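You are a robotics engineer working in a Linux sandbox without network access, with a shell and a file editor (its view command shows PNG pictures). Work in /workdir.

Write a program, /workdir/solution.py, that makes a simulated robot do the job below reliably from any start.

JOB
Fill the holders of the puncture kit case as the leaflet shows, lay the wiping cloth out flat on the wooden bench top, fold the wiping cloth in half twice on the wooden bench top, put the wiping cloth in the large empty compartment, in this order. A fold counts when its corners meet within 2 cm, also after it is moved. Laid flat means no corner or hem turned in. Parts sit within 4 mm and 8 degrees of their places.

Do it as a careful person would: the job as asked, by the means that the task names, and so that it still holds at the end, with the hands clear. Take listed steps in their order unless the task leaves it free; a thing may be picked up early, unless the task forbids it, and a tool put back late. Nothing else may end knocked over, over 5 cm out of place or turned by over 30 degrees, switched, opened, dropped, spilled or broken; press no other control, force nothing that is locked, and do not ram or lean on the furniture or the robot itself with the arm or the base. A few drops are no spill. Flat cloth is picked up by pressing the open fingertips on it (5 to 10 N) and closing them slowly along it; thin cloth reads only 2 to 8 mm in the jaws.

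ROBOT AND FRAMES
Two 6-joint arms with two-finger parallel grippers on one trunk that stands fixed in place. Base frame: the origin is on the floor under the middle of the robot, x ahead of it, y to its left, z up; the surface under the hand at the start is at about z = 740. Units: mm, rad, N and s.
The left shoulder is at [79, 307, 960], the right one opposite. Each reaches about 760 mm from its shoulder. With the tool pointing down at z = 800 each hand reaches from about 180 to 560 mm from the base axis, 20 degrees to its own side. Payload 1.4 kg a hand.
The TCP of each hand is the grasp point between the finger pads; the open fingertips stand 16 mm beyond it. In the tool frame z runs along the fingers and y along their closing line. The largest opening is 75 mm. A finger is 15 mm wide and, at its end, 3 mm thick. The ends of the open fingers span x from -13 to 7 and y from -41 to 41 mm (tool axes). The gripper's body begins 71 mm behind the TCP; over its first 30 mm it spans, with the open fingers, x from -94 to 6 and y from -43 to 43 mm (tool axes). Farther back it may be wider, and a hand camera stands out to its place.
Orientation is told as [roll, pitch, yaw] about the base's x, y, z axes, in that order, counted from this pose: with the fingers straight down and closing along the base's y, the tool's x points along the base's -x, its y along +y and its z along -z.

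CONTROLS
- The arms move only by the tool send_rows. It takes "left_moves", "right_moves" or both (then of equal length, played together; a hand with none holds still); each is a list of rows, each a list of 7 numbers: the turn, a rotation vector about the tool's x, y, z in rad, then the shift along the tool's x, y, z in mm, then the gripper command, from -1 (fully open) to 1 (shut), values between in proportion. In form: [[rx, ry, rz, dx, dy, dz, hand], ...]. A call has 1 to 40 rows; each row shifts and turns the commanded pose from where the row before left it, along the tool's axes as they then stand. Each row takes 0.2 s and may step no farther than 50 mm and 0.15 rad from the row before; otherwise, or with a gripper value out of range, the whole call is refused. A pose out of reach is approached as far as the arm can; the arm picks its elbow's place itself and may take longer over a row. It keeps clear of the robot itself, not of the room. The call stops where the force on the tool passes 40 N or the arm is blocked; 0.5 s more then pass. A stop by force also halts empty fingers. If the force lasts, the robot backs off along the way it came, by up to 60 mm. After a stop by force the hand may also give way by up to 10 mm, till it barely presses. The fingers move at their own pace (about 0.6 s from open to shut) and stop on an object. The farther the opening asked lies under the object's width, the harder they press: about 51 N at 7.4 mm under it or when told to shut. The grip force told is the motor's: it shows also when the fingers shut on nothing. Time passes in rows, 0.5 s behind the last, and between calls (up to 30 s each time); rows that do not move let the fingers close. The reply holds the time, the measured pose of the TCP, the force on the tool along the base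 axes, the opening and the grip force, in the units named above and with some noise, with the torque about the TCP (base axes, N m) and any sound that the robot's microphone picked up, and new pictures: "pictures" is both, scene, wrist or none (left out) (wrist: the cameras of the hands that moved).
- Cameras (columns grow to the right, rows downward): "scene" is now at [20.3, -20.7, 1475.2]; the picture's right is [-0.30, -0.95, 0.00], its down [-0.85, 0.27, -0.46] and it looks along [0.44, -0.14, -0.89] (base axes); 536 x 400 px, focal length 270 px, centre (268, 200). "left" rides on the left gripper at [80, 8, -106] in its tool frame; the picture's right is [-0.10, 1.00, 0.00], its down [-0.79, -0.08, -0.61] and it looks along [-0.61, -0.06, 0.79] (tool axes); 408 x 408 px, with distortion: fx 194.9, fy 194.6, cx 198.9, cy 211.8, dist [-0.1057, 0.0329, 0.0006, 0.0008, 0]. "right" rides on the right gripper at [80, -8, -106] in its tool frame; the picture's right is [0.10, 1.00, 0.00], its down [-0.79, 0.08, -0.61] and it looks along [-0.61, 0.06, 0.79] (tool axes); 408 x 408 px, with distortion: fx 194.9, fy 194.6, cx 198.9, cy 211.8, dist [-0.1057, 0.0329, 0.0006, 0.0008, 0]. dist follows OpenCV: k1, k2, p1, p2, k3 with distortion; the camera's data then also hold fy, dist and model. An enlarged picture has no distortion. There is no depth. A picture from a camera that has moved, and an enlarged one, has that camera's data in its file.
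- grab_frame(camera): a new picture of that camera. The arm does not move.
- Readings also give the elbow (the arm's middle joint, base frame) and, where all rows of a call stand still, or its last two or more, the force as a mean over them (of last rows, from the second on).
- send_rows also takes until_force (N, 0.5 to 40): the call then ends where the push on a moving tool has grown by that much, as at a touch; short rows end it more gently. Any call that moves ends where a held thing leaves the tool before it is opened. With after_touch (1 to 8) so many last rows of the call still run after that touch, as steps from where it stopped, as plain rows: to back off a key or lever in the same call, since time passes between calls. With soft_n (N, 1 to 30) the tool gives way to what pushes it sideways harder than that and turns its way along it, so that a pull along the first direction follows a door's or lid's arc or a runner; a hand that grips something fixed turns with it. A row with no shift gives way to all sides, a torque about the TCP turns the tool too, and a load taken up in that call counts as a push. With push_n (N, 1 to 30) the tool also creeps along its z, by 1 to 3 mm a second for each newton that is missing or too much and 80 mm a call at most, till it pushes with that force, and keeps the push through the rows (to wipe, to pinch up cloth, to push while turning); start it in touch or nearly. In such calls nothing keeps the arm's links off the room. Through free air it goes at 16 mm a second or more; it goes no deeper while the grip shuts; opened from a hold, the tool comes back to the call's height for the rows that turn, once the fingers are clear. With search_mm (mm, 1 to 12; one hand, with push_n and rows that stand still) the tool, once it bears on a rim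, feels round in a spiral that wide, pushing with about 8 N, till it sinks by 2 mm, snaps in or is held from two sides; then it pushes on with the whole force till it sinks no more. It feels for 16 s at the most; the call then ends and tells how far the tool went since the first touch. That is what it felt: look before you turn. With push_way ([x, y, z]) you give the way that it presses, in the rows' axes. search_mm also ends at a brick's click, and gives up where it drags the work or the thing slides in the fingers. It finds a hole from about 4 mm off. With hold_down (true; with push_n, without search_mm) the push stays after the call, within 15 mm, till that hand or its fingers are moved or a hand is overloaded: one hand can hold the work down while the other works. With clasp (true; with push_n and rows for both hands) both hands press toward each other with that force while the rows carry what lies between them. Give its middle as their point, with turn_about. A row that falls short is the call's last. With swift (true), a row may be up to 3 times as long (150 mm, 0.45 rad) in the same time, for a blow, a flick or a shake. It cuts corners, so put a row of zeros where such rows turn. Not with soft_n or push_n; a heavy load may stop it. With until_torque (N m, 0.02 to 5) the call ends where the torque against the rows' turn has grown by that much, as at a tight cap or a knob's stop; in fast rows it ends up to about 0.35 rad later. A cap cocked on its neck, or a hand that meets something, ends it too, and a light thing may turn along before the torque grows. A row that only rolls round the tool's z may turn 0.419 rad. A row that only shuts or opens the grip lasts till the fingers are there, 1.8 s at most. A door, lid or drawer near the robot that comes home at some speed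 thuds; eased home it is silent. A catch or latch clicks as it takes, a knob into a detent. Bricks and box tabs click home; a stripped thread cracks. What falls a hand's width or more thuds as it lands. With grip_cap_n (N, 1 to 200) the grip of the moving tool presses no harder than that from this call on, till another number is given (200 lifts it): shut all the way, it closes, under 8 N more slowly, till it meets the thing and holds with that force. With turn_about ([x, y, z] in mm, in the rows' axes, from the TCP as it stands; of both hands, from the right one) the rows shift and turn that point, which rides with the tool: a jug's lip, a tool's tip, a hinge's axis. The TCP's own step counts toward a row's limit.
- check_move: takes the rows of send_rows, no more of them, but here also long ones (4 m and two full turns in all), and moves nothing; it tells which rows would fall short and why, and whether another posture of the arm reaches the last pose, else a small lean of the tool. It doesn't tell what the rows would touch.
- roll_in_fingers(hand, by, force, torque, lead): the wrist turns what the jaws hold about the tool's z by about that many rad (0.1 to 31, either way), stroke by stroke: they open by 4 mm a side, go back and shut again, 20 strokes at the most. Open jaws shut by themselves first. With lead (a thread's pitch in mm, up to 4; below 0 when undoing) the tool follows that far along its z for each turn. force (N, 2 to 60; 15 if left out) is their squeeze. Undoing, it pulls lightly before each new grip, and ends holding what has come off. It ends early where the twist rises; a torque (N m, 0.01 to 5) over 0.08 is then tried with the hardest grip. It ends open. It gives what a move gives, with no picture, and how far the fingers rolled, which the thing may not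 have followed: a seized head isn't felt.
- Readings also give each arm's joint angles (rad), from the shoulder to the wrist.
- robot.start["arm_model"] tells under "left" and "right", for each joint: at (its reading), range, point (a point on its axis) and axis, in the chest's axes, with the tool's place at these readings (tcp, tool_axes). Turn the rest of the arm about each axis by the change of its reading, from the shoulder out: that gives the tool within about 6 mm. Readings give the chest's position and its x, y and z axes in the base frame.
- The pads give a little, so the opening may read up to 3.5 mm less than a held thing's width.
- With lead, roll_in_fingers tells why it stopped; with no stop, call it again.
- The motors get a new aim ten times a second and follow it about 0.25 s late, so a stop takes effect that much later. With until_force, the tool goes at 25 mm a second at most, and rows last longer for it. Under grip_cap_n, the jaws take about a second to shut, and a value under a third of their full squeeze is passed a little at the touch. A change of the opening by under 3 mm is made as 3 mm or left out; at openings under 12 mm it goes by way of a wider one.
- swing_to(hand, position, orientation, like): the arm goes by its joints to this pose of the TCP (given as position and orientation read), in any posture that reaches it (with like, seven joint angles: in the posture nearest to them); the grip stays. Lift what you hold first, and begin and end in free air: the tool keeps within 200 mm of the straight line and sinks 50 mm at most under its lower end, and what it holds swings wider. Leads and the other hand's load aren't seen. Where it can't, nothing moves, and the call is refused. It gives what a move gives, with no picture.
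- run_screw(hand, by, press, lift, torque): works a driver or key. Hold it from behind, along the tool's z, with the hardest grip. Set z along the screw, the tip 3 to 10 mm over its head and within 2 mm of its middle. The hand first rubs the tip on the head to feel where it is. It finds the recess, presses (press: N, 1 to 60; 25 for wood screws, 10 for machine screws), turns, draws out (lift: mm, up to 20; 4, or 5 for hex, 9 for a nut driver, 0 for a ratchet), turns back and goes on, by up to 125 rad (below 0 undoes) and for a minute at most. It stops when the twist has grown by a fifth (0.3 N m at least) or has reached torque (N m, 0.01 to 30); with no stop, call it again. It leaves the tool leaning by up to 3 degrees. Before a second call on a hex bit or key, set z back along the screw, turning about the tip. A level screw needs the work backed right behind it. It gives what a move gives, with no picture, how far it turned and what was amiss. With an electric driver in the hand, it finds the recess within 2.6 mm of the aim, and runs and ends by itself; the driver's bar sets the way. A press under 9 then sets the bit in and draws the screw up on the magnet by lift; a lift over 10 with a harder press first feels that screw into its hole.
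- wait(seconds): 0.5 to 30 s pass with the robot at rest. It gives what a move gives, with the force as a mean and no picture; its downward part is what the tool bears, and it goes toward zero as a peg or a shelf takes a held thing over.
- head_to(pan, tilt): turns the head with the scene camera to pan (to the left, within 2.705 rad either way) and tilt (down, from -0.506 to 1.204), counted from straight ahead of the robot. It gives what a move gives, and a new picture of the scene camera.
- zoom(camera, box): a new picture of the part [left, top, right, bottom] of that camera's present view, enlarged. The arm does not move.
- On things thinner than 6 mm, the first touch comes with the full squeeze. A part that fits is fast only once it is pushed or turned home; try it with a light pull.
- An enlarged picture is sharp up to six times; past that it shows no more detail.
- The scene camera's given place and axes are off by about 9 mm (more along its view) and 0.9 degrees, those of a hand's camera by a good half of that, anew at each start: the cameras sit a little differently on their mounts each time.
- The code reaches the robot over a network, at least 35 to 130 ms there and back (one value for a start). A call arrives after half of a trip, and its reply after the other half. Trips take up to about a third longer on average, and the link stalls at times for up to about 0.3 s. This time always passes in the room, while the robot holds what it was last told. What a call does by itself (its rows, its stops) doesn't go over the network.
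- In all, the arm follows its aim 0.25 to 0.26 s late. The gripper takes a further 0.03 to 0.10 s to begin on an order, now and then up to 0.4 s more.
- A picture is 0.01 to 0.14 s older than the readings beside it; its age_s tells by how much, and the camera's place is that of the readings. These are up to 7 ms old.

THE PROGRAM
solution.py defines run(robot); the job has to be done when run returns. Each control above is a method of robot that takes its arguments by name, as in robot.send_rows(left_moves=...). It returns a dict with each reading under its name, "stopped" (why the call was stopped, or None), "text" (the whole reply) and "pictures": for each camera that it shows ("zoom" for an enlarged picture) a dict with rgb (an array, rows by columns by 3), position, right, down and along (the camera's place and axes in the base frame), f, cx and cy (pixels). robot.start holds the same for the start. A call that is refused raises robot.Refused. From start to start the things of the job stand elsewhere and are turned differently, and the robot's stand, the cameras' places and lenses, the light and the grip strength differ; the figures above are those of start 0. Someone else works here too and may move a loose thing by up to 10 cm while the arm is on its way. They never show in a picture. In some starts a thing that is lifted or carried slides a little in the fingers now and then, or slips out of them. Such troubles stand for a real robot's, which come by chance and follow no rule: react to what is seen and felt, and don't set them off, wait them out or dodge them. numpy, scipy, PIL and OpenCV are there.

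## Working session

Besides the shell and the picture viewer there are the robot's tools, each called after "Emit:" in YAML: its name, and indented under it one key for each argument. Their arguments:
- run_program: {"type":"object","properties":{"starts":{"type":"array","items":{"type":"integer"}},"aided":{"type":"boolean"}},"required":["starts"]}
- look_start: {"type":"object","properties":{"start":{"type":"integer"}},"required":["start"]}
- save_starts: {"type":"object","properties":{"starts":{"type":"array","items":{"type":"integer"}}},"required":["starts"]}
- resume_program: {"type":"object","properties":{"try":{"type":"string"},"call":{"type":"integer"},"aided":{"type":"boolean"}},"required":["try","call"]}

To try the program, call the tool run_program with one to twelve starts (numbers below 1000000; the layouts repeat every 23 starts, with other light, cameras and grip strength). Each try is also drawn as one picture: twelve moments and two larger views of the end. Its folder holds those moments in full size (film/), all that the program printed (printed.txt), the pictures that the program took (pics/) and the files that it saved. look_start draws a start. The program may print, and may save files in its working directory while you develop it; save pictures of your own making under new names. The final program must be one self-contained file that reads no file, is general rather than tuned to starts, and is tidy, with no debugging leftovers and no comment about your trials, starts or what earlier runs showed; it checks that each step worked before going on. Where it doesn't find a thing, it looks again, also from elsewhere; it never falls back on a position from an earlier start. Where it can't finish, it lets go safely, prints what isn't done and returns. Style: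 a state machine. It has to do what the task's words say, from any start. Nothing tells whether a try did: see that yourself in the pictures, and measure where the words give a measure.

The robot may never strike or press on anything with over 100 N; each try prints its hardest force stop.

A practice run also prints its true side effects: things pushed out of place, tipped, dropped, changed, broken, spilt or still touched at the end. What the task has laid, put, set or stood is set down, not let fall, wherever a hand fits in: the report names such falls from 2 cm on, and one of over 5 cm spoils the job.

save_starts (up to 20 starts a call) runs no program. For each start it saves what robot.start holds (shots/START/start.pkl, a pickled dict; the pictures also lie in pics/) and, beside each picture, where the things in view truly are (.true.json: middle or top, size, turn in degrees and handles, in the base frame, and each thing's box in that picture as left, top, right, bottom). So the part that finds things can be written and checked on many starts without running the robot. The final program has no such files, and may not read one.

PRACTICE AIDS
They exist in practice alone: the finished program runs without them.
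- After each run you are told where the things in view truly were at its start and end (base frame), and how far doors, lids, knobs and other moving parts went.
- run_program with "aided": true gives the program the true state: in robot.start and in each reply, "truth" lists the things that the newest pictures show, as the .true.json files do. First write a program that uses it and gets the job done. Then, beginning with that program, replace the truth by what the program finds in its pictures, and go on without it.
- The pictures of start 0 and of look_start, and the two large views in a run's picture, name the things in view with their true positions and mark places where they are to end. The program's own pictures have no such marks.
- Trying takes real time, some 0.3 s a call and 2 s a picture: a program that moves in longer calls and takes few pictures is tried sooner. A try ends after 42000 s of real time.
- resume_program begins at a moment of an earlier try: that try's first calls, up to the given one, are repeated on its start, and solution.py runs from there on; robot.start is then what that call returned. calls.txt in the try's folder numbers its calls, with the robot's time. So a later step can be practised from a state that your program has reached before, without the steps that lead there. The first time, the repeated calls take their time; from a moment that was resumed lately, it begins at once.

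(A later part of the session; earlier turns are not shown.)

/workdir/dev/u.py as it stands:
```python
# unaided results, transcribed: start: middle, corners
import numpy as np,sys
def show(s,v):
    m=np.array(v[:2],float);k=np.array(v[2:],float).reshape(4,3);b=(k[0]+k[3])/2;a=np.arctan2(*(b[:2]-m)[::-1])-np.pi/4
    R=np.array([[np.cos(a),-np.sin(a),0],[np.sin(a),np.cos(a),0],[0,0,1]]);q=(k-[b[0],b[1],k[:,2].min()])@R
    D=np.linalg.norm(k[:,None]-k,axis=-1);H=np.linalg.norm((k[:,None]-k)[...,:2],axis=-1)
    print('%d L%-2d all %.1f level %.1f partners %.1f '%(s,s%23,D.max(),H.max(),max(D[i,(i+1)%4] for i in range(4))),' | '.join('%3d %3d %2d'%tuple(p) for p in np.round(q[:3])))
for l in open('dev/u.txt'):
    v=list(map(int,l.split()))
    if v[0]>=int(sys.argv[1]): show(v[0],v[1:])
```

Emit:
run_program:
  starts: [241,242,243,245,246,247,248,249,250,251,253,267]

```text
start 241: the program ran to its end; ended at 832 s after 536 calls; force stops 0; side effects: none; picture: runs/142_start241/film.png
truly, at the start (base frame, mm): puncture kit case middle [453.0, -28.0, 751.0], turned -99.0 degrees; tyre lever middle [367.0, 325.0, 754.0], turned -34.0 degrees; tyre lever middle [385.0, 202.0, 755.0], turned -92.0 degrees; gas cartridge middle [387.0, 246.0, 760.0], turned -92.0 degrees; gas cartridge middle [383.0, 156.0, 760.0], turned -92.0 degrees; patch tin middle [268.0, 177.0, 760.0], turned 42.0 degrees; spoke key middle [289.0, 240.0, 757.0], turned 93.0 degrees; glue bottle middle [291.0, 293.0, 775.0], turned -9.0 degrees; wiping cloth middle [601.0, 311.0, 757.0], its own corners [[632.0, 347.0, 745.0], [665.0, 295.0, 741.0], [517.0, 282.0, 741.0], [532.0, 416.0, 741.0]], 28% lying open; wooden bench top top [590.0, -200.0, 740.0], turned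 -90.0 degrees; large empty compartment top [547.0, -44.0, 744.0], turned -99.0 degrees; puncture parts board middle [326.0, 227.0, 746.0], turned -92.0 degrees
truly, at the end (base frame, mm): puncture kit case middle [433.0, -34.0, 751.0], turned -97.0 degrees; tyre lever middle [369.0, -4.0, 750.0], turned -97.0 degrees; tyre lever middle [377.0, 42.0, 750.0], turned -97.0 degrees; gas cartridge middle [364.0, -48.0, 755.0], turned 83.0 degrees; gas cartridge middle [360.0, -94.0, 755.0], turned -95.0 degrees; patch tin middle [282.0, 46.0, 755.0], turned 38.0 degrees; spoke key middle [274.0, -24.0, 752.0], turned 61.0 degrees; glue bottle middle [267.0, -83.0, 770.0], turned -48.0 degrees; wiping cloth middle [524.0, -47.0, 749.0], its own corners [[587.0, 21.0, 747.0], [586.0, -2.0, 750.0], [595.0, 10.0, 754.0], [597.0, 1.0, 745.0]], 26% lying open; wooden bench top top [590.0, -200.0, 740.0], turned -90.0 degrees; large empty compartment top [528.0, -46.0, 744.0], turned -97.0 degrees; puncture parts board middle [326.0, 227.0, 746.0], turned -92.0 degrees
The kit is packed.

start 242: the program ran to its end; ended at 778 s after 521 calls; force stops 0; side effects: none; picture: runs/142_start242/film.png
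truly, at the start (base frame, mm): puncture kit case middle [449.0, -153.0, 751.0], turned -73.0 degrees; tyre lever middle [380.0, 193.0, 755.0], turned -90.0 degrees; tyre lever middle [380.0, 103.0, 755.0], turned -90.0 degrees; gas cartridge middle [380.0, 147.0, 760.0], turned -90.0 degrees; gas cartridge middle [380.0, 57.0, 760.0], turned -90.0 degrees; patch tin middle [250.0, 64.0, 760.0], turned -90.0 degrees; spoke key middle [250.0, 134.0, 757.0], turned -90.0 degrees; glue bottle middle [257.0, 246.0, 753.0], turned 180.0 degrees; wiping cloth middle [610.0, 206.0, 755.0], its own corners [[632.0, 230.0, 741.0], [674.0, 159.0, 741.0], [527.0, 148.0, 743.0], [554.0, 328.0, 741.0]], 30% lying open; large empty compartment top [541.0, -125.0, 744.0], turned -73.0 degrees; torch middle [439.0, 694.0, 970.0], turned 1.0 degrees; puncture parts board middle [320.0, 125.0, 746.0], turned -90.0 degrees
truly, at the end (base frame, mm): puncture kit case middle [450.0, -156.0, 751.0], turned -73.0 degrees; tyre lever middle [368.0, -109.0, 750.0], turned -73.0 degrees; tyre lever middle [381.0, -154.0, 750.0], turned -73.0 degrees; gas cartridge middle [392.0, -197.0, 755.0], turned -73.0 degrees; gas cartridge middle [408.0, -241.0, 755.0], turned -73.0 degrees; patch tin middle [281.0, -143.0, 755.0], turned -122.0 degrees; spoke key middle [301.0, -211.0, 752.0], turned -147.0 degrees; glue bottle middle [318.0, -267.0, 770.0], turned 5.0 degrees; wiping cloth middle [610.0, 206.0, 755.0], its own corners [[632.0, 230.0, 741.0], [674.0, 159.0, 741.0], [527.0, 148.0, 743.0], [554.0, 328.0, 741.0]], 30% lying open; wooden bench top top [590.0, -300.0, 740.0], turned -90.0 degrees; large empty compartment top [542.0, -129.0, 744.0], turned -73.0 degrees; puncture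 parts board middle [320.0, 125.0, 746.0], turned -90.0 degrees; torch middle [439.0, 694.0, 970.0], turned 1.0 degrees
Setback in spread: the cloth is not where it was seen
Setback in spread: the cloth is not where it was seen
Setback in spread: the cloth is not where it was seen
Setback in spread: the cloth is not where it was seen
Setback in spread: the cloth is not where it was seen
Setback in spread: the cloth is not where it was seen
Setback in spread: the cloth is not where it was seen
Setback in spread: the cloth is not where it was seen
Setback in spread: the cloth is not where it was seen
Setback in spread: the cloth is not where it was seen
Setback in spread: the cloth is not where it was seen
Setback in spread: the cloth is not where it was seen
Setback in spread: the cloth is not where it was seen
Not done: laying the cloth flat; the first fold; the second fold; stowing the cloth.

start 243: the program ran to its end; ended at 886 s after 579 calls; force stops 1, the hardest at 40 N; side effects: none; picture: runs/142_start243/film.png
truly, at the start (base frame, mm): puncture kit case middle [459.0, -105.0, 751.0], turned -79.0 degrees; tyre lever middle [478.0, 270.0, 755.0], turned 139.0 degrees; tyre lever middle [447.0, 151.0, 755.0], turned -80.0 degrees; gas cartridge middle [439.0, 194.0, 760.0], turned -80.0 degrees; gas cartridge middle [454.0, 105.0, 760.0], turned -80.0 degrees; patch tin middle [352.0, 98.0, 760.0], turned -52.0 degrees; spoke key middle [321.0, 170.0, 757.0], turned -160.0 degrees; glue bottle middle [317.0, 236.0, 775.0], turned -124.0 degrees; wiping cloth middle [710.0, 244.0, 755.0], its own corners [[736.0, 271.0, 747.0], [775.0, 217.0, 741.0], [625.0, 151.0, 741.0], [617.0, 343.0, 741.0]], 32% lying open; wooden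 bench top top [640.0, -250.0, 740.0], turned -90.0 degrees; large empty compartment top [553.0, -87.0, 744.0], turned -79.0 degrees; puncture parts board middle [384.0, 162.0, 746.0], turned -80.0 degrees
truly, at the end (base frame, mm): puncture kit case middle [447.0, -103.0, 751.0], turned -78.0 degrees; tyre lever middle [377.0, -95.0, 750.0], turned -78.0 degrees; tyre lever middle [369.0, -51.0, 750.0], turned -78.0 degrees; gas cartridge middle [386.0, -140.0, 755.0], turned -78.0 degrees; gas cartridge middle [397.0, -184.0, 755.0], turned -78.0 degrees; patch tin middle [280.0, -77.0, 755.0], turned -12.0 degrees; spoke key middle [295.0, -145.0, 752.0], turned 95.0 degrees; glue bottle middle [308.0, -202.0, 770.0], turned -142.0 degrees; wiping cloth middle [546.0, -86.0, 748.0], its own corners [[592.0, -6.0, 747.0], [593.0, -8.0, 753.0], [596.0, -7.0, 756.0], [591.0, -9.0, 745.0]], 26% lying open; wooden bench top top [640.0, -250.0, 740.0], turned -90.0 degrees; large empty compartment top [541.0, -83.0, 744.0], turned -78.0 degrees; puncture parts board middle [384.0, 162.0, 746.0], turned -80.0 degrees
The kit is packed.

start 245: the program ran to its end; ended at 1035 s after 658 calls; force stops 0; side effects: none; picture: runs/142_start245/film.png
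truly, at the start (base frame, mm): puncture kit case middle [509.0, -108.0, 751.0], turned -105.0 degrees; tyre lever middle [374.0, 264.0, 755.0], turned 142.0 degrees; tyre lever middle [443.0, 142.0, 755.0], turned -92.0 degrees; gas cartridge middle [387.0, 181.0, 760.0], turned -98.0 degrees; gas cartridge middle [442.0, 96.0, 760.0], turned -92.0 degrees; patch tin middle [312.0, 108.0, 760.0], turned -92.0 degrees; spoke key middle [303.0, 165.0, 757.0], turned 83.0 degrees; glue bottle middle [297.0, 261.0, 775.0], turned 48.0 degrees; wiping cloth middle [696.0, 203.0, 757.0], its own corners [[736.0, 236.0, 745.0], [761.0, 156.0, 741.0], [597.0, 145.0, 743.0], [656.0, 317.0, 742.0]], 29% lying open; wooden bench top top [640.0, -250.0, 740.0], turned -90.0 degrees; large empty compartment top [602.0, -132.0, 744.0], turned -105.0 degrees; puncture parts board middle [384.0, 166.0, 746.0], turned -92.0 degrees
truly, at the end (base frame, mm): puncture kit case middle [513.0, -112.0, 751.0], turned -106.0 degrees; tyre lever middle [458.0, -72.0, 750.0], turned -106.0 degrees; tyre lever middle [470.0, -29.0, 750.0], turned -106.0 degrees; gas cartridge middle [431.0, -160.0, 755.0], turned 74.0 degrees; gas cartridge middle [445.0, -116.0, 755.0], turned -106.0 degrees; patch tin middle [379.0, -10.0, 755.0], turned -104.0 degrees; spoke key middle [359.0, -78.0, 752.0], turned 14.0 degrees; glue bottle middle [343.0, -133.0, 770.0], turned -91.0 degrees; wiping cloth middle [609.0, -140.0, 751.0], its own corners [[672.0, -77.0, 747.0], [668.0, -82.0, 757.0], [671.0, -80.0, 760.0], [673.0, -80.0, 745.0]], 24% lying open; wooden bench top top [640.0, -250.0, 740.0], turned -90.0 degrees; large empty compartment top [605.0, -139.0, 744.0], turned -106.0 degrees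; puncture parts board middle [384.0, 166.0, 746.0], turned -92.0 degrees
Setback in pick: a move was stopped: stopped in row 1 (right hand): the held thing left the tool; the commanded pose is now the measured one
Setback in pick: the gas cartridge is not where it was seen
Setback in place: a move was stopped: stopped in row 7 (left hand): the held thing left the tool; the commanded pose is now the measured one
The kit is packed.

start 246: the program ran to its end; ended at 788 s after 535 calls; force stops 0; side effects: none; picture: runs/142_start246/film.png
truly, at the start (base frame, mm): puncture kit case middle [447.0, -62.0, 751.0], turned -83.0 degrees; tyre lever middle [403.0, 330.0, 751.0], turned -84.0 degrees; tyre lever middle [404.0, 203.0, 755.0], turned -87.0 degrees; gas cartridge middle [363.0, 248.0, 760.0], turned -102.0 degrees; gas cartridge middle [406.0, 156.0, 760.0], turned -87.0 degrees; patch tin middle [306.0, 145.0, 760.0], turned -5.0 degrees; spoke key middle [273.0, 228.0, 757.0], turned -87.0 degrees; glue bottle middle [270.0, 287.0, 775.0], turned -87.0 degrees; wiping cloth middle [612.0, 313.0, 753.0], its own corners [[631.0, 343.0, 743.0], [674.0, 288.0, 741.0], [513.0, 229.0, 741.0], [529.0, 422.0, 741.0]], 34% lying open; wooden bench top top [590.0, -200.0, 740.0], turned -90.0 degrees; large empty compartment top [542.0, -51.0, 744.0], turned -83.0 degrees; puncture parts board middle [343.0, 222.0, 746.0], turned -87.0 degrees
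truly, at the end (base frame, mm): puncture kit case middle [451.0, -66.0, 751.0], turned -85.0 degrees; tyre lever middle [383.0, -49.0, 750.0], turned -85.0 degrees; tyre lever middle [379.0, -4.0, 750.0], turned -85.0 degrees; gas cartridge middle [392.0, -140.0, 755.0], turned -85.0 degrees; gas cartridge middle [388.0, -96.0, 755.0], turned -85.0 degrees; patch tin middle [287.0, -20.0, 755.0], turned -27.0 degrees; spoke key middle [294.0, -90.0, 752.0], turned -126.0 degrees; glue bottle middle [300.0, -148.0, 770.0], turned -68.0 degrees; wiping cloth middle [557.0, -59.0, 748.0], its own corners [[605.0, 18.0, 747.0], [612.0, 15.0, 755.0], [615.0, 11.0, 754.0], [606.0, 15.0, 745.0]], 27% lying open; wooden bench top top [590.0, -200.0, 740.0], turned -90.0 degrees; large empty compartment top [546.0, -57.0, 744.0], turned -85.0 degrees; puncture parts board middle [343.0, 222.0, 746.0], turned -87.0 degrees
The kit is packed.

start 247: the program ran to its end; ended at 1400 s after 825 calls; force stops 0; side effects: none; picture: runs/142_start247/film.png
truly, at the start (base frame, mm): puncture kit case middle [409.0, -114.0, 751.0], turned -92.0 degrees; tyre lever middle [371.0, 211.0, 755.0], turned -60.0 degrees; tyre lever middle [351.0, 94.0, 755.0], turned -91.0 degrees; gas cartridge middle [352.0, 138.0, 760.0], turned -91.0 degrees; gas cartridge middle [350.0, 48.0, 760.0], turned -91.0 degrees; patch tin middle [220.0, 57.0, 760.0], turned -91.0 degrees; spoke key middle [221.0, 127.0, 757.0], turned -91.0 degrees; glue bottle middle [232.0, 195.0, 775.0], turned 37.0 degrees; wiping cloth middle [613.0, 208.0, 762.0], its own corners [[634.0, 223.0, 741.0], [677.0, 130.0, 741.0], [525.0, 161.0, 745.0], [582.0, 321.0, 742.0]], 27%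 lying open; wooden bench top top [540.0, -300.0, 740.0], turned -90.0 degrees; large empty compartment top [505.0, -118.0, 744.0], turned -92.0 degrees; puncture parts board middle [291.0, 117.0, 746.0], turned -91.0 degrees
truly, at the end (base frame, mm): puncture kit case middle [413.0, -118.0, 751.0], turned -90.0 degrees; tyre lever middle [348.0, -95.0, 750.0], turned -89.0 degrees; tyre lever middle [346.0, -49.0, 750.0], turned -90.0 degrees; gas cartridge middle [345.0, -142.0, 755.0], turned -91.0 degrees; gas cartridge middle [345.0, -187.0, 755.0], turned -90.0 degrees; patch tin middle [255.0, -57.0, 755.0], turned -105.0 degrees; spoke key middle [255.0, -125.0, 752.0], turned -121.0 degrees; glue bottle middle [254.0, -185.0, 770.0], turned 106.0 degrees; wiping cloth middle [522.0, -126.0, 748.0], its own corners [[584.0, -57.0, 747.0], [584.0, -57.0, 749.0], [588.0, -60.0, 752.0], [586.0, -61.0, 745.0]], 26% lying open; wooden bench top top [540.0, -300.0, 740.0], turned -90.0 degrees; large empty compartment top [509.0, -118.0, 744.0], turned -90.0 degrees; torch middle [389.0, 694.0, 970.0], turned 1.0 degrees; puncture parts board middle [291.0, 117.0, 746.0], turned -91.0 degrees
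Setback in place: the spoke key does not sit in its holder
Setback in pick: the spoke key is not where it was seen
Setback in pick: there is no way to grip the spoke key
Setback in pick: there is no way to grip the spoke key
Setback in pick: the spoke key is not where it was seen
Setback in pick: there is no way to grip the spoke key
Setback in pick: the spoke key is not where it was seen
Setback in pick: there is no way to grip the spoke key
Setback in pick: the spoke key is not where it was seen
Setback in pick: the spoke key is not where it was seen
Setback in pick: there is no way to grip the spoke key
Setback in pick: the spoke key is not where it was seen
The kit is packed.

start 248: the program ran to its end; ended at 1192 s after 771 calls; force stops 0; side effects: none; picture: runs/142_start248/film.png
truly, at the start (base frame, mm): puncture kit case middle [446.0, -235.0, 751.0], turned 96.0 degrees; tyre lever middle [417.0, 121.0, 751.0], turned -80.0 degrees; tyre lever middle [401.0, -4.0, 755.0], turned -90.0 degrees; gas cartridge middle [401.0, 40.0, 760.0], turned -90.0 degrees; gas cartridge middle [416.0, -50.0, 760.0], turned -89.0 degrees; patch tin middle [280.0, -66.0, 760.0], turned 153.0 degrees; spoke key middle [314.0, 18.0, 757.0], turned -87.0 degrees; glue bottle middle [291.0, 154.0, 753.0], turned 1.0 degrees; wiping cloth middle [609.0, 126.0, 755.0], its own corners [[681.0, 136.0, 741.0], [662.0, 65.0, 741.0], [499.0, 109.0, 743.0], [626.0, 236.0, 727.0]], 30% lying open; large empty compartment top [350.0, -246.0, 744.0], turned 96.0 degrees; torch middle [439.0, 594.0, 970.0], turned 1.0 degrees; puncture parts board middle [341.0, 18.0, 746.0], turned -90.0 degrees
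truly, at the end (base frame, mm): puncture kit case middle [448.0, -242.0, 751.0], turned 97.0 degrees; tyre lever middle [517.0, -255.0, 750.0], turned 97.0 degrees; tyre lever middle [522.0, -301.0, 750.0], turned 97.0 degrees; gas cartridge middle [512.0, -210.0, 755.0], turned -85.0 degrees; gas cartridge middle [506.0, -165.0, 755.0], turned 97.0 degrees; patch tin middle [611.0, -284.0, 755.0], turned 105.0 degrees; spoke key middle [604.0, -215.0, 752.0], turned -129.0 degrees; glue bottle middle [598.0, -155.0, 770.0], turned 59.0 degrees; wiping cloth middle [370.0, -259.0, 748.0], its own corners [[430.0, -189.0, 747.0], [429.0, -189.0, 753.0], [432.0, -189.0, 755.0], [432.0, -194.0, 745.0]], 26% lying open; wooden bench top top [590.0, -400.0, 740.0], turned -90.0 degrees; large empty compartment top [353.0, -253.0, 744.0], turned 97.0 degrees; torch middle [439.0, 594.0, 970.0], turned 1.0 degrees
Setback in pick: the tyre lever is not where it was seen
The kit is packed.

start 249: the program ran to its end; ended at 804 s after 522 calls; force stops 0; side effects: none; picture: runs/142_start249/film.png
truly, at the start (base frame, mm): puncture kit case middle [405.0, -140.0, 751.0], turned -102.0 degrees; tyre lever middle [398.0, 185.0, 755.0], turned -89.0 degrees; tyre lever middle [399.0, 95.0, 755.0], turned -89.0 degrees; gas cartridge middle [398.0, 139.0, 760.0], turned -89.0 degrees; gas cartridge middle [399.0, 49.0, 760.0], turned -89.0 degrees; patch tin middle [279.0, 52.0, 760.0], turned 15.0 degrees; spoke key middle [268.0, 125.0, 757.0], turned -89.0 degrees; glue bottle middle [298.0, 195.0, 775.0], turned -83.0 degrees; wiping cloth middle [598.0, 155.0, 759.0], its own corners [[633.0, 175.0, 741.0], [656.0, 104.0, 741.0],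 [521.0, 88.0, 744.0], [564.0, 282.0, 741.0]], 30% lying open; large empty compartment top [499.0, -160.0, 744.0], turned -102.0 degrees; torch middle [439.0, 694.0, 970.0], turned 1.0 degrees; puncture parts board middle [339.0, 117.0, 746.0], turned -89.0 degrees
truly, at the end (base frame, mm): puncture kit case middle [409.0, -141.0, 751.0], turned -101.0 degrees; tyre lever middle [349.0, -106.0, 750.0], turned -100.0 degrees; tyre lever middle [358.0, -59.0, 750.0], turned -101.0 degrees; gas cartridge middle [331.0, -196.0, 755.0], turned -101.0 degrees; gas cartridge middle [340.0, -151.0, 755.0], turned -101.0 degrees; patch tin middle [265.0, -50.0, 755.0], turned 5.0 degrees; spoke key middle [252.0, -120.0, 752.0], turned -56.0 degrees; glue bottle middle [241.0, -177.0, 770.0], turned -44.0 degrees; wiping cloth middle [512.0, -163.0, 748.0], its own corners [[584.0, -107.0, 747.0], [582.0, -109.0, 756.0], [587.0, -108.0, 759.0], [584.0, -110.0, 745.0]], 26% lying open; wooden bench top top [590.0, -300.0, 740.0], turned -90.0 degrees; large empty compartment top [503.0, -159.0, 744.0], turned -101.0 degrees; puncture parts board middle [339.0, 116.0, 746.0], turned -89.0 degrees; torch middle [439.0, 694.0, 970.0], turned 1.0 degrees
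The kit is packed.

start 250: the program ran to its end; ended at 856 s after 565 calls; force stops 0; side effects: none; picture: runs/142_start250/film.png
truly, at the start (base frame, mm): puncture kit case middle [338.0, -192.0, 751.0], turned -77.0 degrees; tyre lever middle [321.0, 177.0, 754.0], turned 158.0 degrees; tyre lever middle [251.0, 43.0, 755.0], turned -3.0 degrees; gas cartridge middle [320.0, 98.0, 760.0], turned -88.0 degrees; gas cartridge middle [358.0, 24.0, 760.0], turned 68.0 degrees; patch tin middle [193.0, 10.0, 760.0], turned -88.0 degrees; spoke key middle [245.0, 138.0, 757.0], turned -81.0 degrees; glue bottle middle [196.0, 158.0, 775.0], turned 34.0 degrees; wiping cloth middle [505.0, 158.0, 756.0], its own corners [[556.0, 178.0, 741.0], [587.0, 119.0, 741.0], [395.0, 121.0, 742.0], [466.0, 283.0, 741.0]], 30% lying open; wooden bench top top [540.0, -350.0, 740.0], turned -90.0 degrees; large empty compartment top [431.0, -170.0, 744.0], turned -77.0 degrees; puncture parts board middle [260.0, 74.0, 746.0], turned -88.0 degrees
truly, at the end (base frame, mm): puncture kit case middle [342.0, -207.0, 751.0], turned -76.0 degrees; tyre lever middle [274.0, -202.0, 750.0], turned -76.0 degrees; tyre lever middle [262.0, -156.0, 750.0], turned -75.0 degrees; gas cartridge middle [285.0, -246.0, 755.0], turned -75.0 degrees; gas cartridge middle [296.0, -290.0, 755.0], turned -75.0 degrees; patch tin middle [174.0, -188.0, 755.0], turned -40.0 degrees; spoke key middle [191.0, -255.0, 752.0], turned -77.0 degrees; glue bottle middle [207.0, -313.0, 770.0], turned 49.0 degrees; wiping cloth middle [449.0, -189.0, 748.0], its own corners [[495.0, -109.0, 747.0], [496.0, -109.0, 749.0], [499.0, -112.0, 750.0], [496.0, -110.0, 745.0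]], 26% lying open; wooden bench top top [540.0, -350.0, 740.0], turned -90.0 degrees; large empty compartment top [435.0, -184.0, 744.0], turned -76.0 degrees; torch middle [389.0, 644.0, 970.0], turned 1.0 degrees
The kit is packed.

start 251: the program ran to its end; ended at 827 s after 560 calls; force stops 0; side effects: none; picture: runs/142_start251/film.png
truly, at the start (base frame, mm): puncture kit case middle [356.0, -215.0, 751.0], turned -87.0 degrees; tyre lever middle [309.0, 179.0, 754.0], turned 17.0 degrees; tyre lever middle [309.0, 54.0, 755.0], turned -95.0 degrees; gas cartridge middle [313.0, 97.0, 760.0], turned -95.0 degrees; gas cartridge middle [338.0, 3.0, 760.0], turned -101.0 degrees; patch tin middle [177.0, 26.0, 760.0], turned -95.0 degrees; spoke key middle [198.0, 103.0, 757.0], turned 41.0 degrees; glue bottle middle [225.0, 152.0, 775.0], turned -173.0 degrees; wiping cloth middle [576.0, 206.0, 759.0], its own corners [[622.0, 229.0, 741.0], [639.0, 157.0, 741.0], [488.0, 156.0, 744.0], [541.0, 276.0, 692.0]], 26% lying open; wooden bench top top [540.0, -350.0, 740.0], turned -90.0 degrees; large empty compartment top [452.0, -210.0, 744.0], turned -87.0 degrees; puncture parts board middle [251.0, 80.0, 746.0], turned -95.0 degrees
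truly, at the end (base frame, mm): puncture kit case middle [360.0, -219.0, 751.0], turned -86.0 degrees; tyre lever middle [291.0, -201.0, 750.0], turned -86.0 degrees; tyre lever middle [289.0, -153.0, 750.0], turned -86.0 degrees; gas cartridge middle [297.0, -247.0, 755.0], turned -86.0 degrees; gas cartridge middle [299.0, -292.0, 755.0], turned -86.0 degrees; patch tin middle [199.0, -169.0, 755.0], turned -59.0 degrees; spoke key middle [202.0, -239.0, 752.0], turned 67.0 degrees; glue bottle middle [206.0, -296.0, 770.0], turned 174.0 degrees; wiping cloth middle [468.0, -217.0, 748.0], its own corners [[527.0, -147.0, 747.0], [524.0, -150.0, 756.0], [532.0, -149.0, 760.0], [527.0, -149.0, 745.0]], 26% lying open; wooden bench top top [540.0, -350.0, 740.0], turned -90.0 degrees; large empty compartment top [456.0, -213.0, 744.0], turned -86.0 degrees; torch middle [389.0, 644.0, 970.0], turned 1.0 degrees
The kit is packed.

start 253: the program ran to its end; ended at 900 s after 590 calls; force stops 0; side effects: none; picture: runs/142_start253/film.png
truly, at the start (base frame, mm): puncture kit case middle [422.0, -237.0, 751.0], turned -80.0 degrees; tyre lever middle [430.0, 115.0, 754.0], turned -154.0 degrees; tyre lever middle [375.0, 1.0, 755.0], turned -99.0 degrees; gas cartridge middle [381.0, 44.0, 760.0], turned -99.0 degrees; gas cartridge middle [368.0, -45.0, 760.0], turned -99.0 degrees; patch tin middle [240.0, -18.0, 760.0], turned -99.0 degrees; spoke key middle [251.0, 51.0, 757.0], turned -99.0 degrees; glue bottle middle [305.0, 110.0, 775.0], turned -87.0 degrees; wiping cloth middle [620.0, 58.0, 755.0], its own corners [[685.0, 81.0, 741.0], [686.0, 8.0, 741.0], [523.0, 1.0, 743.0], [595.0, 186.0, 741.0]], 31% lying open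; large empty compartment top [516.0, -221.0, 744.0], turned -80.0 degrees; torch middle [439.0, 594.0, 970.0], turned 1.0 degrees; puncture parts board middle [319.0, 31.0, 746.0], turned -99.0 degrees
truly, at the end (base frame, mm): puncture kit case middle [414.0, -241.0, 751.0], turned -79.0 degrees; tyre lever middle [346.0, -230.0, 750.0], turned -78.0 degrees; tyre lever middle [336.0, -185.0, 750.0], turned -78.0 degrees; gas cartridge middle [355.0, -275.0, 755.0], turned -79.0 degrees; gas cartridge middle [363.0, -321.0, 755.0], turned -79.0 degrees; patch tin middle [248.0, -212.0, 755.0], turned -92.0 degrees; spoke key middle [262.0, -280.0, 752.0], turned -126.0 degrees; glue bottle middle [272.0, -338.0, 770.0], turned -166.0 degrees; wiping cloth middle [522.0, -231.0, 748.0], its own corners [[570.0, -153.0, 747.0], [578.0, -158.0, 752.0], [582.0, -160.0, 753.0], [569.0, -155.0, 745.0]], 27% lying open; wooden bench top top [590.0, -400.0, 740.0], turned -90.0 degrees; large empty compartment top [508.0, -223.0, 744.0], turned -79.0 degrees; torch middle [439.0, 594.0, 970.0], turned 1.0 degrees
Setback in pick: a move was stopped: stopped in row 2 (right hand): the held thing left the tool; the commanded pose is now the measured one
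Setback in pick: the patch tin is not where it was seen
The kit is packed.

start 267: the program ran to its end; ended at 1041 s after 655 calls; force stops 0; side effects: none; picture: runs/142_start267/film.png
truly, at the start (base frame, mm): puncture kit case middle [474.0, -106.0, 751.0], turned -79.0 degrees; tyre lever middle [464.0, 243.0, 755.0], turned -94.0 degrees; tyre lever middle [458.0, 154.0, 755.0], turned -94.0 degrees; gas cartridge middle [427.0, 200.0, 760.0], turned 79.0 degrees; gas cartridge middle [455.0, 108.0, 760.0], turned -94.0 degrees; patch tin middle [362.0, 126.0, 760.0], turned 83.0 degrees; spoke key middle [330.0, 193.0, 757.0], turned -94.0 degrees; glue bottle middle [318.0, 270.0, 775.0], turned 12.0 degrees; wiping cloth middle [653.0, 198.0, 759.0], its own corners [[687.0, 237.0, 744.0], [715.0, 177.0, 741.0], [569.0, 144.0, 741.0], [565.0, 292.0, 741.0]], 27% lying open; wooden bench top top [640.0, -250.0, 740.0], turned -90.0 degrees; large empty compartment top [568.0, -87.0, 744.0], turned -79.0 degrees; torch middle [489.0, 744.0, 970.0], turned 1.0 degrees; puncture parts board middle [399.0, 179.0, 746.0], turned -94.0 degrees
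truly, at the end (base frame, mm): puncture kit case middle [464.0, -106.0, 751.0], turned -77.0 degrees; tyre lever middle [384.0, -54.0, 750.0], turned -77.0 degrees; tyre lever middle [394.0, -99.0, 750.0], turned -78.0 degrees; gas cartridge middle [413.0, -188.0, 755.0], turned -77.0 degrees; gas cartridge middle [403.0, -143.0, 755.0], turned -77.0 degrees; patch tin middle [297.0, -81.0, 755.0], turned 22.0 degrees; spoke key middle [313.0, -149.0, 752.0], turned 132.0 degrees; glue bottle middle [325.0, -207.0, 770.0], turned -3.0 degrees; wiping cloth middle [548.0, -87.0, 748.0], its own corners [[579.0, -7.0, 747.0], [579.0, -1.0, 759.0], [584.0, -2.0, 760.0], [581.0, -5.0, 745.0]], 27% lying open; wooden bench top top [640.0, -250.0, 740.0], turned -90.0 degrees; large empty compartment top [558.0, -85.0, 744.0], turned -77.0 degrees; puncture parts board middle [399.0, 179.0, 746.0], turned -94.0 degrees
Setback in pick: the gas cartridge was not gripped
The kit is packed.
```

```bash
cd /workdir && cp -r src tmp/src_141 && cat >> dev/u.txt <<'EOF'
241 524 -47 587 21 747 586 -2 750 595 10 754 597 1 745
243 546 -86 592 -6 747 593 -8 753 596 -7 756 591 -9 745
245 609 -140 672 -77 747 668 -82 757 671 -80 760 673 -80 745
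246 557 -59 605 18 747 612 15 755 615 11 754 606 15 745
247 522 -126 584 -57 747 584 -57 749 588 -60 752 586 -61 745
248 370 -259 430 -189 747 429 -189 753 432 -189 755 432 -194 745
249 512 -163 584 -107 747 582 -109 756 587 -108 759 584 -110 745
250 449 -189 495 -109 747 496 -109 749 499 -112 750 496 -110 745
251 468 -217 527 -147 747 524 -150 756 532 -149 760 527 -149 745
253 522 -231 570 -153 747 578 -158 752 582 -160 753 569 -155 745
267 548 -87 579 -7 747 579 -1 759 584 -2 760 581 -5 745
EOF
python3 dev/u.py 241 | tail -12; ls runs/142_start242/pics | tail -70 | tr '\n' ' '; echo; grep -n -i 'stop' runs/142_start243/calls.txt | head; tail -30 runs/142_start242/calls.txt | cut -c1-200
```

```text
244 L14 all 21.0 level 8.6 partners 21.0    0   0  2 |  -6  -5 15 |   1  -6 20
241 L11 all 23.2 level 23.0 partners 23.2   -6  10  2 |  -5 -13  5 |   3  -1  9
243 L13 all 12.2 level 5.4 partners 12.2    1   1  2 |   1  -1  8 |   4  -1 11
245 L15 all 15.1 level 6.4 partners 15.1   -1   1  2 |  -4  -4 12 |  -1  -2 15
246 L16 all 14.1 level 12.2 partners 13.3    0   2  2 |   6  -3 10 |   8  -7  9
247 L17 all 7.3 level 5.0 partners 7.3   -1   2  2 |  -1   2  4 |   3  -1  7
248 L18 all 11.2 level 5.8 partners 11.2   -1   3  2 |  -2   3  8 |   1   2 10
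249 L19 all 14.5 level 5.1 partners 14.5    0   1  2 |  -2  -1 11 |   3   1 14
250 L20 all 6.2 level 5.0 partners 6.2    0   1  2 |   1   0  4 |   3  -3  5
251 L21 all 15.8 level 8.1 partners 15.8    0   1  2 |  -3  -2 11 |   5  -1 15
253 L0  all 16.1 level 13.9 partners 16.1    1   1  2 |   7  -6  7 |  11  -9  8
267 L14 all 15.6 level 7.1 partners 15.6   -1  -1  2 |   1   5 14 |   5   2 15
496_left.json 496_left.png 498_scene.json 498_scene.png 499_scene.json 499_scene.png 500_zoom.json 500_zoom.png 503_left.json 503_left.png 505_scene.json 505_scene.png 506_scene.json 506_scene.png 507_zoom.json 507_zoom.png 510_left.json 510_left.png 512_scene.json 512_scene.png 513_scene.json 513_scene.png 514_zoom.json 514_zoom.png 517_left.json 517_left.png 519_scene.json 519_scene.png 520_scene.json 520_scene.png 521_zoom.json 521_zoom.png 524_left.json 524_left.png 526_scene.json 526_scene.png 527_scene.json 527_scene.png 528_zoom.json 528_zoom.png 531_left.json 531_left.png 533_scene.json 533_scene.png 534_scene.json 534_scene.png 535_zoom.json 535_zoom.png 538_left.json 538_left.png 540_scene.json 540_scene.png 541_scene.json 541_scene.png 542_zoom.json 542_zoom.png 545_left.json 545_left.png 547_scene.json 547_scene.png 548_scene.json 548_scene.png 549_zoom.json 549_zoom.png 552_left.json 552_left.png 555_right.json 555_right.png 562_right.json 562_right.png 
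492 730.8 s grab_frame
493 730.9 s zoom
494 734.6 s send_rows
495 735.5 s send_rows
496 735.6 s grab_frame
497 738.9 s send_rows
498 740.0 s head_to
499 740.1 s grab_frame
500 740.2 s zoom
501 743.9 s send_rows
502 744.9 s send_rows
503 745.0 s grab_frame
504 748.2 s send_rows
505 749.3 s head_to
506 749.4 s grab_frame
507 749.5 s zoom
508 753.3 s send_rows
509 754.3 s send_rows
510 754.4 s grab_frame
511 757.6 s send_rows
512 761.8 s send_rows
513 761.9 s grab_frame
514 763.9 s send_rows
515 764.9 s send_rows
516 770.9 s send_rows
517 771.6 s send_rows
518 773.0 s send_rows
519 775.1 s send_rows
520 775.2 s grab_frame
521 778.0 s send_rows
```

```bash
cd /workdir && cat src/80_job.py src/90_machine.py
```

```text
# ----------------------------------------------------------------------------- the job

HEAD_POSES = ((0.0, 1.1), (-0.4, 1.0), (0.4, 1.0))


class Bench:
    """Finds the case with the scene camera and calibrates the arms on it."""

    def __init__(self, rig):
        self.rig, self.calibration = rig, rig.calibration

    def find_case(self):
        """Search the bench for the case and measure its pose anew."""
        for pan, tilt in HEAD_POSES:
            rough = spot_case(self.rig.turn_head(pan, tilt))
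            if rough is None:
                continue
            view = self.rig.zoom_on(apply(rough, CASE_SHELL), 25)
            fits = [fit_case(view, T, T, ANY_SLANT, (20, 12, 8, 6)) for T in (rough, rough @ pose(rot(EZ * np.pi), 0))]
            T, info, share = fit_case_widely(view, max(fits, key=itemgetter(2))[0], 0.01, ANY_SLANT)
            trace("find_case", [f[2] for f in fits], share)
            if share > 0.3:
                self.calibration.move_case(T)
                if self.calibration.see_case("scene", view, T, info):
                    return
        raise Setback("the case was not found")

    def check_case(self):
        """Make sure that the case is where it was, or find it."""
        if self.sight_case("scene", self.rig.zoom_on(apply(self.calibration.case(), CASE_SHELL), 25), 0.005) is None:
            self.find_case()

    def view_holders(self):
        return self.rig.zoom_on(apply(self.calibration.case(), [-95, 0, 0]), 120)

    def sight_case(self, camera, view, turn=0.02, least=0.26, slant=SLANT):
        """Fit the case in a view and learn from it; gives its pose there, or None.

        A fit has to find the least share of the walls, or half of that if it confirms what is known.
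        """
        known = self.calibration.case()
        T, info, share = fit_case_widely(view, known, turn, slant)
        confirms = np.linalg.norm(apply(T, CASE_RIM) - apply(known, CASE_RIM), axis=1).max() < 5
        ok = share * (1 + confirms) > least and self.calibration.see_case(camera, view, T, info)
        trace("sight", camera, share, self.calibration.surprise, step_between(self.calibration.case(), T) * [57, 57, 57, 1, 1, 1])
        return T if ok else None

    def resight_case(self, hand, view, turn=0.02):
        """The same, for a case that may have been moved since it was last seen."""
        self.calibration.move_case(self.calibration.case())
        return self.sight_case(hand, view, turn)

    def calibrate(self, hand):
        """Look at the case from poses spread over the hand's work space."""
        rig, views, learnt = self.rig, [], 0
        rig.jaws[hand] = 75.0
        for target in self._viewpoints(hand):
            rig.travel(hand, target, 850.0, 240.0, rest=1)
            views.append(rig.look(hand))
            learnt += self.sight_case(hand, views[-1], 0.08, 0.5, ANY_SLANT) is not None
        tips = find_fingertips(views, self.calibration.mounts[hand], rig.width(hand))
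        trace("mount before", self.calibration.state[Calibration.ARM[hand]][12:18])
        if learnt < 4 or tips is None or not self.calibration.see_fingertips(hand, views[0], tips, rig.width(hand)):
            raise Setback(f"the {hand} arm could not be calibrated")
        trace("mount after", self.calibration.state[Calibration.ARM[hand]], self.calibration.surprise)

    def _viewpoints(self, hand, x=SLOT_X):
        holders = apply(self.calibration.case(), [x, 0, 0])
        toward = bearing(hand, holders)
        wishes = [(0.0, 0.0, 930, 30), (0.9, 0.0, 880, 60), (1.5, 0.3, 860, 20), (0.3, 0.45, 870, 150),
                  (0.0, -0.2, 850, -40), (-0.7, 0.1, 870, 110), (-1.4, 0.25, 870, 40)]
        for roll, tilt, z, back in wishes:
            for retreat in np.arange(0, 1.01, 0.05):
                yaw = toward + roll * (1 - 0.8 * retreat)
                point = holders - rot(EZ * yaw) @ EX * back - rot(EZ * toward) @ EX * 300 * retreat
                T = tool_pose([max(point[0], 270), point[1], z], yaw, tilt + 0.5 * retreat, toward)
                if self.rig.margin(hand, T) > 0.08:
                    yield T
                    break

    def slide_case(self, goal):
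        """Push the case over the bench by a side wall, until it is about at a pose."""
        rig, hand = self.rig, "right"
        rig.park(other(hand))
        for _ in range(4):
            case = self.calibration.case()
            step = step_between(case, goal)
            trace("slide step", step)
            if np.linalg.norm(step[3:]) < 20 and abs(step[2]) < 0.2:
                return
            grip = self._wall_grip(hand, case, goal)
            rig.jaws[hand] = 18.0
            rig.travel(hand, shifted(grip, EZ * 45), 850.0, rest=1)
            seen = self.resight_case(hand, rig.look(hand))
            if seen is None:
                self.refind_case(hand)
                continue
            grip = seen @ inverse(case) @ grip
            rig.go({hand: [grip]}, 70)
            rig.set_jaws(hand, 0.0, grip_cap_n=200)
            start, end = rig.at(hand), goal @ inverse(case) @ grip
            rig.move({hand: [end]}, 80, loaded=True)
            trailing = end[:3, 3] - rig.at(hand)[:3, 3]
            rig.move({hand: [shifted(end, np.clip(trailing, -45, 45) * [1, 1, 0])]}, 80, loaded=True)
            trace("slid", rig.width(hand), rig.force(hand))
            self.calibration.move_case(rig.at(hand) @ inverse(start) @ case)
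            rig.work_jaws(18.0, {hand: rig.at(hand)})
            self.refind_case(hand)
        raise Setback("the case did not slide into place")

    def _wall_grip(self, hand, case, goal):
        """A grip beside the holders, as upright as may be and in line with the case's middle and its way."""
        yaw, way = heading(case[:3, 0] * np.sign(case[0, 0])), unit(step_between(case, goal)[3:])
        options = [(tilt + abs(np.cross([x + 10, y, 0], way)[2]) / 150, tilt, [x, y, 23])
                   for tilt, x, y in product(np.arange(0.0, 0.72, 0.06), (-22, -44, SLOT_X), (-98, 98))]
        for _, tilt, place in sorted(options):
            grip = tool_pose(apply(case, place), yaw, tilt)
            if min(self.rig.margin(hand, T, 15) for T in (shifted(grip, EZ * 45), goal @ inverse(case) @ grip)) > 0.12:
                return grip
        raise Setback("the case is out of reach")

    def view_from_above(self, hand, x):
        """A hand's view of the case, from over a place on its long axis."""
        self.rig.travel(hand, next(self._viewpoints(hand, x)), 850.0, rest=1)
        return self.rig.look(hand)

    def refind_case(self, hand):
        """Measure the case's pose from above with a hand, or else search for it."""
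        if self.resight_case(hand, self.view_from_above(hand, 0), 0.06) is None:
            self.rig.park(*HANDS)
            self.check_case()


class Job:
    """The state machine. A state is a method that does a step, checks it and gives the next state, or None."""
    STEPS = ("filling the holders", "laying the cloth flat", "the first fold", "the second fold", "stowing the cloth")
    SETBACKS = 12  # that a state may have
    VISITS = {"spread": 60, "reopen": 3, "fold_twice": 12, "stow": 12, "check_stow": 8, "survey": 70}

    def __init__(self, robot):
        self.rig = Rig(robot)
        self.bench = Bench(self.rig)
        self.filler = Filler(self.rig, self.bench)
        self.cloth = None
        self.home = None  # of the case, while it is slid away from there
        self.uncalibrated = list(HANDS)
        self.done = 0  # of the steps
        self.visits, self.setbacks = Counter(), Counter()

    def run(self, state=None):
        state = state or self.find_case
        while state is not None and self._within_patience(state.__name__):
            trace_state(self, state)
            self.visits[state.__name__] += 1
            try:
                state = state()
            except (Setback, self.rig.robot.Refused) as setback:
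                trace("SETBACK", setback)
                print(f"Setback in {state.__name__}: {setback}")
                self.setbacks[state.__name__] += 1
                self._let_go()
                state = {self.calibrate: self.find_case, self.pick: self.survey, self.place: self.survey,
                         self.fold_once: self.spread, self.fold_twice: self.inspect, self.stow: self.check_stow,
                         self.free_cloth: self.inspect}.get(state, state)
        self._tidy_up()
        trace_end(self)
        self._report()

    def _within_patience(self, name):
        return self.setbacks[name] <= self.SETBACKS and self.visits[name] < self.VISITS.get(name, np.inf)

    def _let_go(self, *parked):
        """Set down whatever is held, and park some hands."""
        for _ in range(3):
            with suppress(Setback, self.rig.robot.Refused):
                self.filler.put_back()
                if self.cloth:
                    self.cloth.hands.set_down(self.cloth.point(370, -100, 0))
                self.rig.park(*parked)
                return

    def _tidy_up(self):
        """Let go, put the case back if the job broke off while it stood aside, and take the hands away."""
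        self._let_go(*HANDS)
        if self.home is not None:
            with suppress(Setback, self.rig.robot.Refused):
                self.restore()
            self._let_go(*HANDS)

    def _report(self):
        undone = list(self.STEPS[self.done:])
        if self.done and self.filler.empty():
            undone.insert(0, self.STEPS[0])
        if self.home is not None:
            undone.append("sliding the case back to its place")
        print("Not done: " + "; ".join(undone) + "." if undone else "The kit is packed.")

    def _slide(self, goal):
        if self.home is None:
            self.home = self.rig.calibration.case()
        self.bench.slide_case(goal)

    def _slide_aside(self, room):
        case = self.rig.calibration.case()
        self._slide(pose(case[:3, :3], [400, self.cloth.y - room - 150 * abs(case[1, 0]), BENCH_Z]))

    # The states

    def find_case(self):
        self.rig.park(*HANDS)
        self.bench.find_case()
        self.bench.sight_case("scene", self.bench.view_holders())
        return self.calibrate

    def calibrate(self):
        while self.uncalibrated:
            self.bench.calibrate(self.uncalibrated[0])
            self.rig.park(self.uncalibrated.pop(0))
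        return self.survey

    def survey(self):
        """See which holders are filled: before each part, before the cloth, and at the very end."""
        self.filler.survey()
        if not self.filler.choose():
            self.done = max(self.done, 1)
            return self.make_room if self.done == 1 else None if self.home is None else self.restore
        case = self.rig.calibration.case()
        lack = 265 - apply(case, [[RING_X, y, 0] for y, _ in RINGS])[:, 0].min()
        if lack > 35:  # the holders are too close to the robot for a hand to get at them
            self._slide(shifted(case, EX * lack))
            return self.survey
        return self.pick

    def pick(self):
        self.filler.pick()
        return self.place

    def place(self):
        self.filler.place()
        return self.survey

    def make_room(self):
        """Slide the case out of the only part of the bench that both hands reach."""
        self.cloth = ClothWork(self.rig, self.filler.layout.board)
        self._slide_aside(380)
        return self.spread

    def spread(self):
        self.done = 2 if self.cloth.spread() else 1
        return self.fold_once if self.done == 2 else self.spread

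    def fold_once(self):
        self.cloth.fold_once()
        return self.inspect

    def fold_twice(self):
        self.cloth.fold_twice()
        return self.inspect

    def inspect(self):
        """See whether the cloth has the folds that it should have by now."""
        folds = self.cloth.look().folds
        if not folds or folds + 2 < self.done:
            return self.reopen
        self.done = folds + 2
        return self.fold_twice if folds == 1 else self.stow

    def reopen(self):
        self.done = 1
        self._let_go()
        self.cloth.begin(-1)
        return self.spread

    def stow(self):
        self.bench.refind_case("right")
        self.cloth.stow()
        return self.check_stow

    def check_stow(self):
        """See that the cloth lies within the compartment."""
        view = self.bench.view_from_above("right", COMPARTMENT_X)
        case = self.bench.resight_case("right", view)
        overhang = self.cloth.overhang(view, self.rig.calibration.case() if case is None else case)
        if overhang is None:
            return self.free_cloth
        if overhang > 10 + 2 * self.visits["check_stow"]:
            return self.stow
        self.done = 5
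        return self.restore

    def free_cloth(self):
        """The cloth was lost on its way, maybe on the case's wall: slide the case from under it."""
        self._slide_aside(470)
        return self.inspect

    def restore(self):
        self.bench.slide_case(self.home)
        self.home = None
        return self.survey


def run(robot):
    Job(robot).run()
```

```bash
cd /workdir && cat dev/mont.py; P=runs/142_start242/pics; python3 dev/mont.py 520 3 None $P/548_scene.png $P/549_zoom.png $P/552_left.png; ls dev; cat src/20_view.py | sed -n 1,80p
```

```text
import sys,cv2,numpy as np,glob
# mont.py size cols crop files...
size,cols=int(sys.argv[1]),int(sys.argv[2]);crop=eval(sys.argv[3]);ims=[]
for f in sys.argv[4:]:
    im=cv2.imread(f)
    if crop: im=im[crop[1]:crop[3],crop[0]:crop[2]]
    im=cv2.resize(im,(size,size),interpolation=cv2.INTER_CUBIC)
    t=f.split('start')[-1].replace('/pics','')[:-4]
    cv2.putText(im,t,(3,14),0,0.45,(0,0,0),3);cv2.putText(im,t,(3,14),0,0.45,(0,255,255),1);ims.append(im)
while len(ims)%cols: ims.append(0*ims[0])
cv2.imwrite('tmp/m.png',np.vstack([np.hstack(ims[i:i+cols]) for i in range(0,len(ims),cols)]))
armfit.py
armfit2.py
armfit3.py
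arms.py
ba.py
base0.py
build.sh
c.sh
casefit.py
corners.py
debug.py
deck.py
e1.py
e10.py
e11.py
e2.py
e3.py
e4.py
e5.py
e6.py
e7.py
e8.py
e9.py
embed.py
f.py
f.sh
f2.py
fake.py
fing.py
fits.py
fl.py
g.py
h0.py
h1.py
h2.py
h3.py
j.sh
jo.py
k.py
k0.py
kc.py
l.sh
lib.py
lint.py
m.sh
mont.py
montage.py
off.py
p.sh
p1.py
p1f.py
p2.py
p3.py
p4.py
p5.py
p6.py
p7.py
p8.py
p9.py
pic.py
pl.py
pr.py
release.py
seats.py
seats.txt
seg.py
shape.py
st.py
sub.py
sub2.py
sw.py
t.py
tops.py
tw.sh
u.py
u.txt
ue.py
uf.py
um.py
us.py
wrap.py
x.py
y.py

# ----------------------------------------------------------------------------- pictures

class View:
    """A picture with its camera's lens and pose."""

    def __init__(self, picture):
        self.rgb = np.asarray(picture["rgb"], np.float32)
        self.focal = np.array([picture["f"], picture.get("fy", picture["f"])])
        self.centre = np.array([picture["cx"], picture["cy"]]) - 0.5
        self.dist = np.asarray(picture.get("dist", np.zeros(5)), float)
        u, _, vt = np.linalg.svd(np.c_[picture["right"], picture["down"], picture["along"]])
        self.told = pose(u @ vt, picture["position"])
        self.pose = self.told
        self.size = np.array(self.rgb.shape[1::-1])
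        self.clear = np.ones(self.rgb.shape[:2], np.float32)
        self.smooth = cv2.GaussianBlur(self.rgb, (0, 0), 0.8)

    def project(self, points):
        local = (points - self.pose[:3, 3]) @ self.pose[:3, :3]
        xy = np.clip(local[..., :2] / np.maximum(local[..., 2:], 1.0), -8, 8)
        if self.dist.any():
            k1, k2, p1, p2 = self.dist[:4]
            r2 = (xy ** 2).sum(-1, keepdims=True)
            skew = 2 * (xy @ [p2, p1])[..., None]
            xy = xy * (1 + k1 * r2 + k2 * r2 ** 2 + skew) + r2 * [p2, p1]
        return xy * self.focal + self.centre

    def on_level(self, pixels, z):
        """The points at height z that these pixels show."""
        xy = (np.asarray(pixels, float) - self.centre) / self.focal
        if self.dist.any():
            xy = cv2.undistortPoints(xy.reshape(-1, 1, 2), np.eye(3), self.dist).reshape(xy.shape)
        rays = xy @ self.pose[:3, :2].T + self.pose[:3, 2]
        return self.pose[:3, 3] + rays * (z - self.pose[2, 3]) / np.minimum(rays[..., 2:], -0.02)

    def scale_at(self, point):
        """Pixels per mm."""
        return self.focal[0] / max((point - self.pose[:3, 3]) @ self.pose[:3, 2], 50.0)

    def shows(self, pixels, margin=3):
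        inside = ((pixels > margin) & (pixels < self.size - 1 - margin)).all(-1)
        return inside & (sample(self.clear, pixels) > 0.99)

    def faces(self, points):
        return (points - self.pose[:3, 3]) @ self.pose[:3, 2] > 30

    def cover(self, solids, margin=0):
        """A mask of where convex solids appear."""
        mask = np.zeros(self.rgb.shape[:2], np.uint8)
        for solid in solids:
            hull = cv2.convexHull(np.round(self.project(solid)).astype(np.int32))
            cv2.fillConvexPoly(mask, hull, 1)
            if margin:
                cv2.polylines(mask, [hull], True, 1, 2 * margin + 1)
        return mask > 0

    def hide(self, solids, margin=3):
        self.clear[self.cover(solids, margin)] = 0

    @cached_property
    def blueness(self):
        return (self.smooth[..., 2] - self.smooth[..., 0]) / (self.smooth.sum(-1) + 45)

    @cached_property
    def light(self):
        return cv2.GaussianBlur(((self.rgb[..., 1:] / 255) ** 2.2).mean(-1), (0, 0), 0.8)

    @cached_property
    def shades(self):
        """Each pixel's cell in a 16 x 16 x 16 table of colours."""
        redness, warmth = np.arcsinh(4 * np.array(hues(self.smooth)))
        cells = np.stack([6 + 4 * redness, 6 + 4 * warmth, np.sqrt(self.smooth.max(-1))], -1)
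        return np.clip(cells, 0, 15).astype(int) @ [256, 16, 1]

    @cached_property
    def colours(self):
        """Masks of the parts' colours, judged against the wood in the picture."""
        red, green, blue = np.moveaxis(self.smooth, -1, 0)
        redness, warmth = hues(self.smooth)
```

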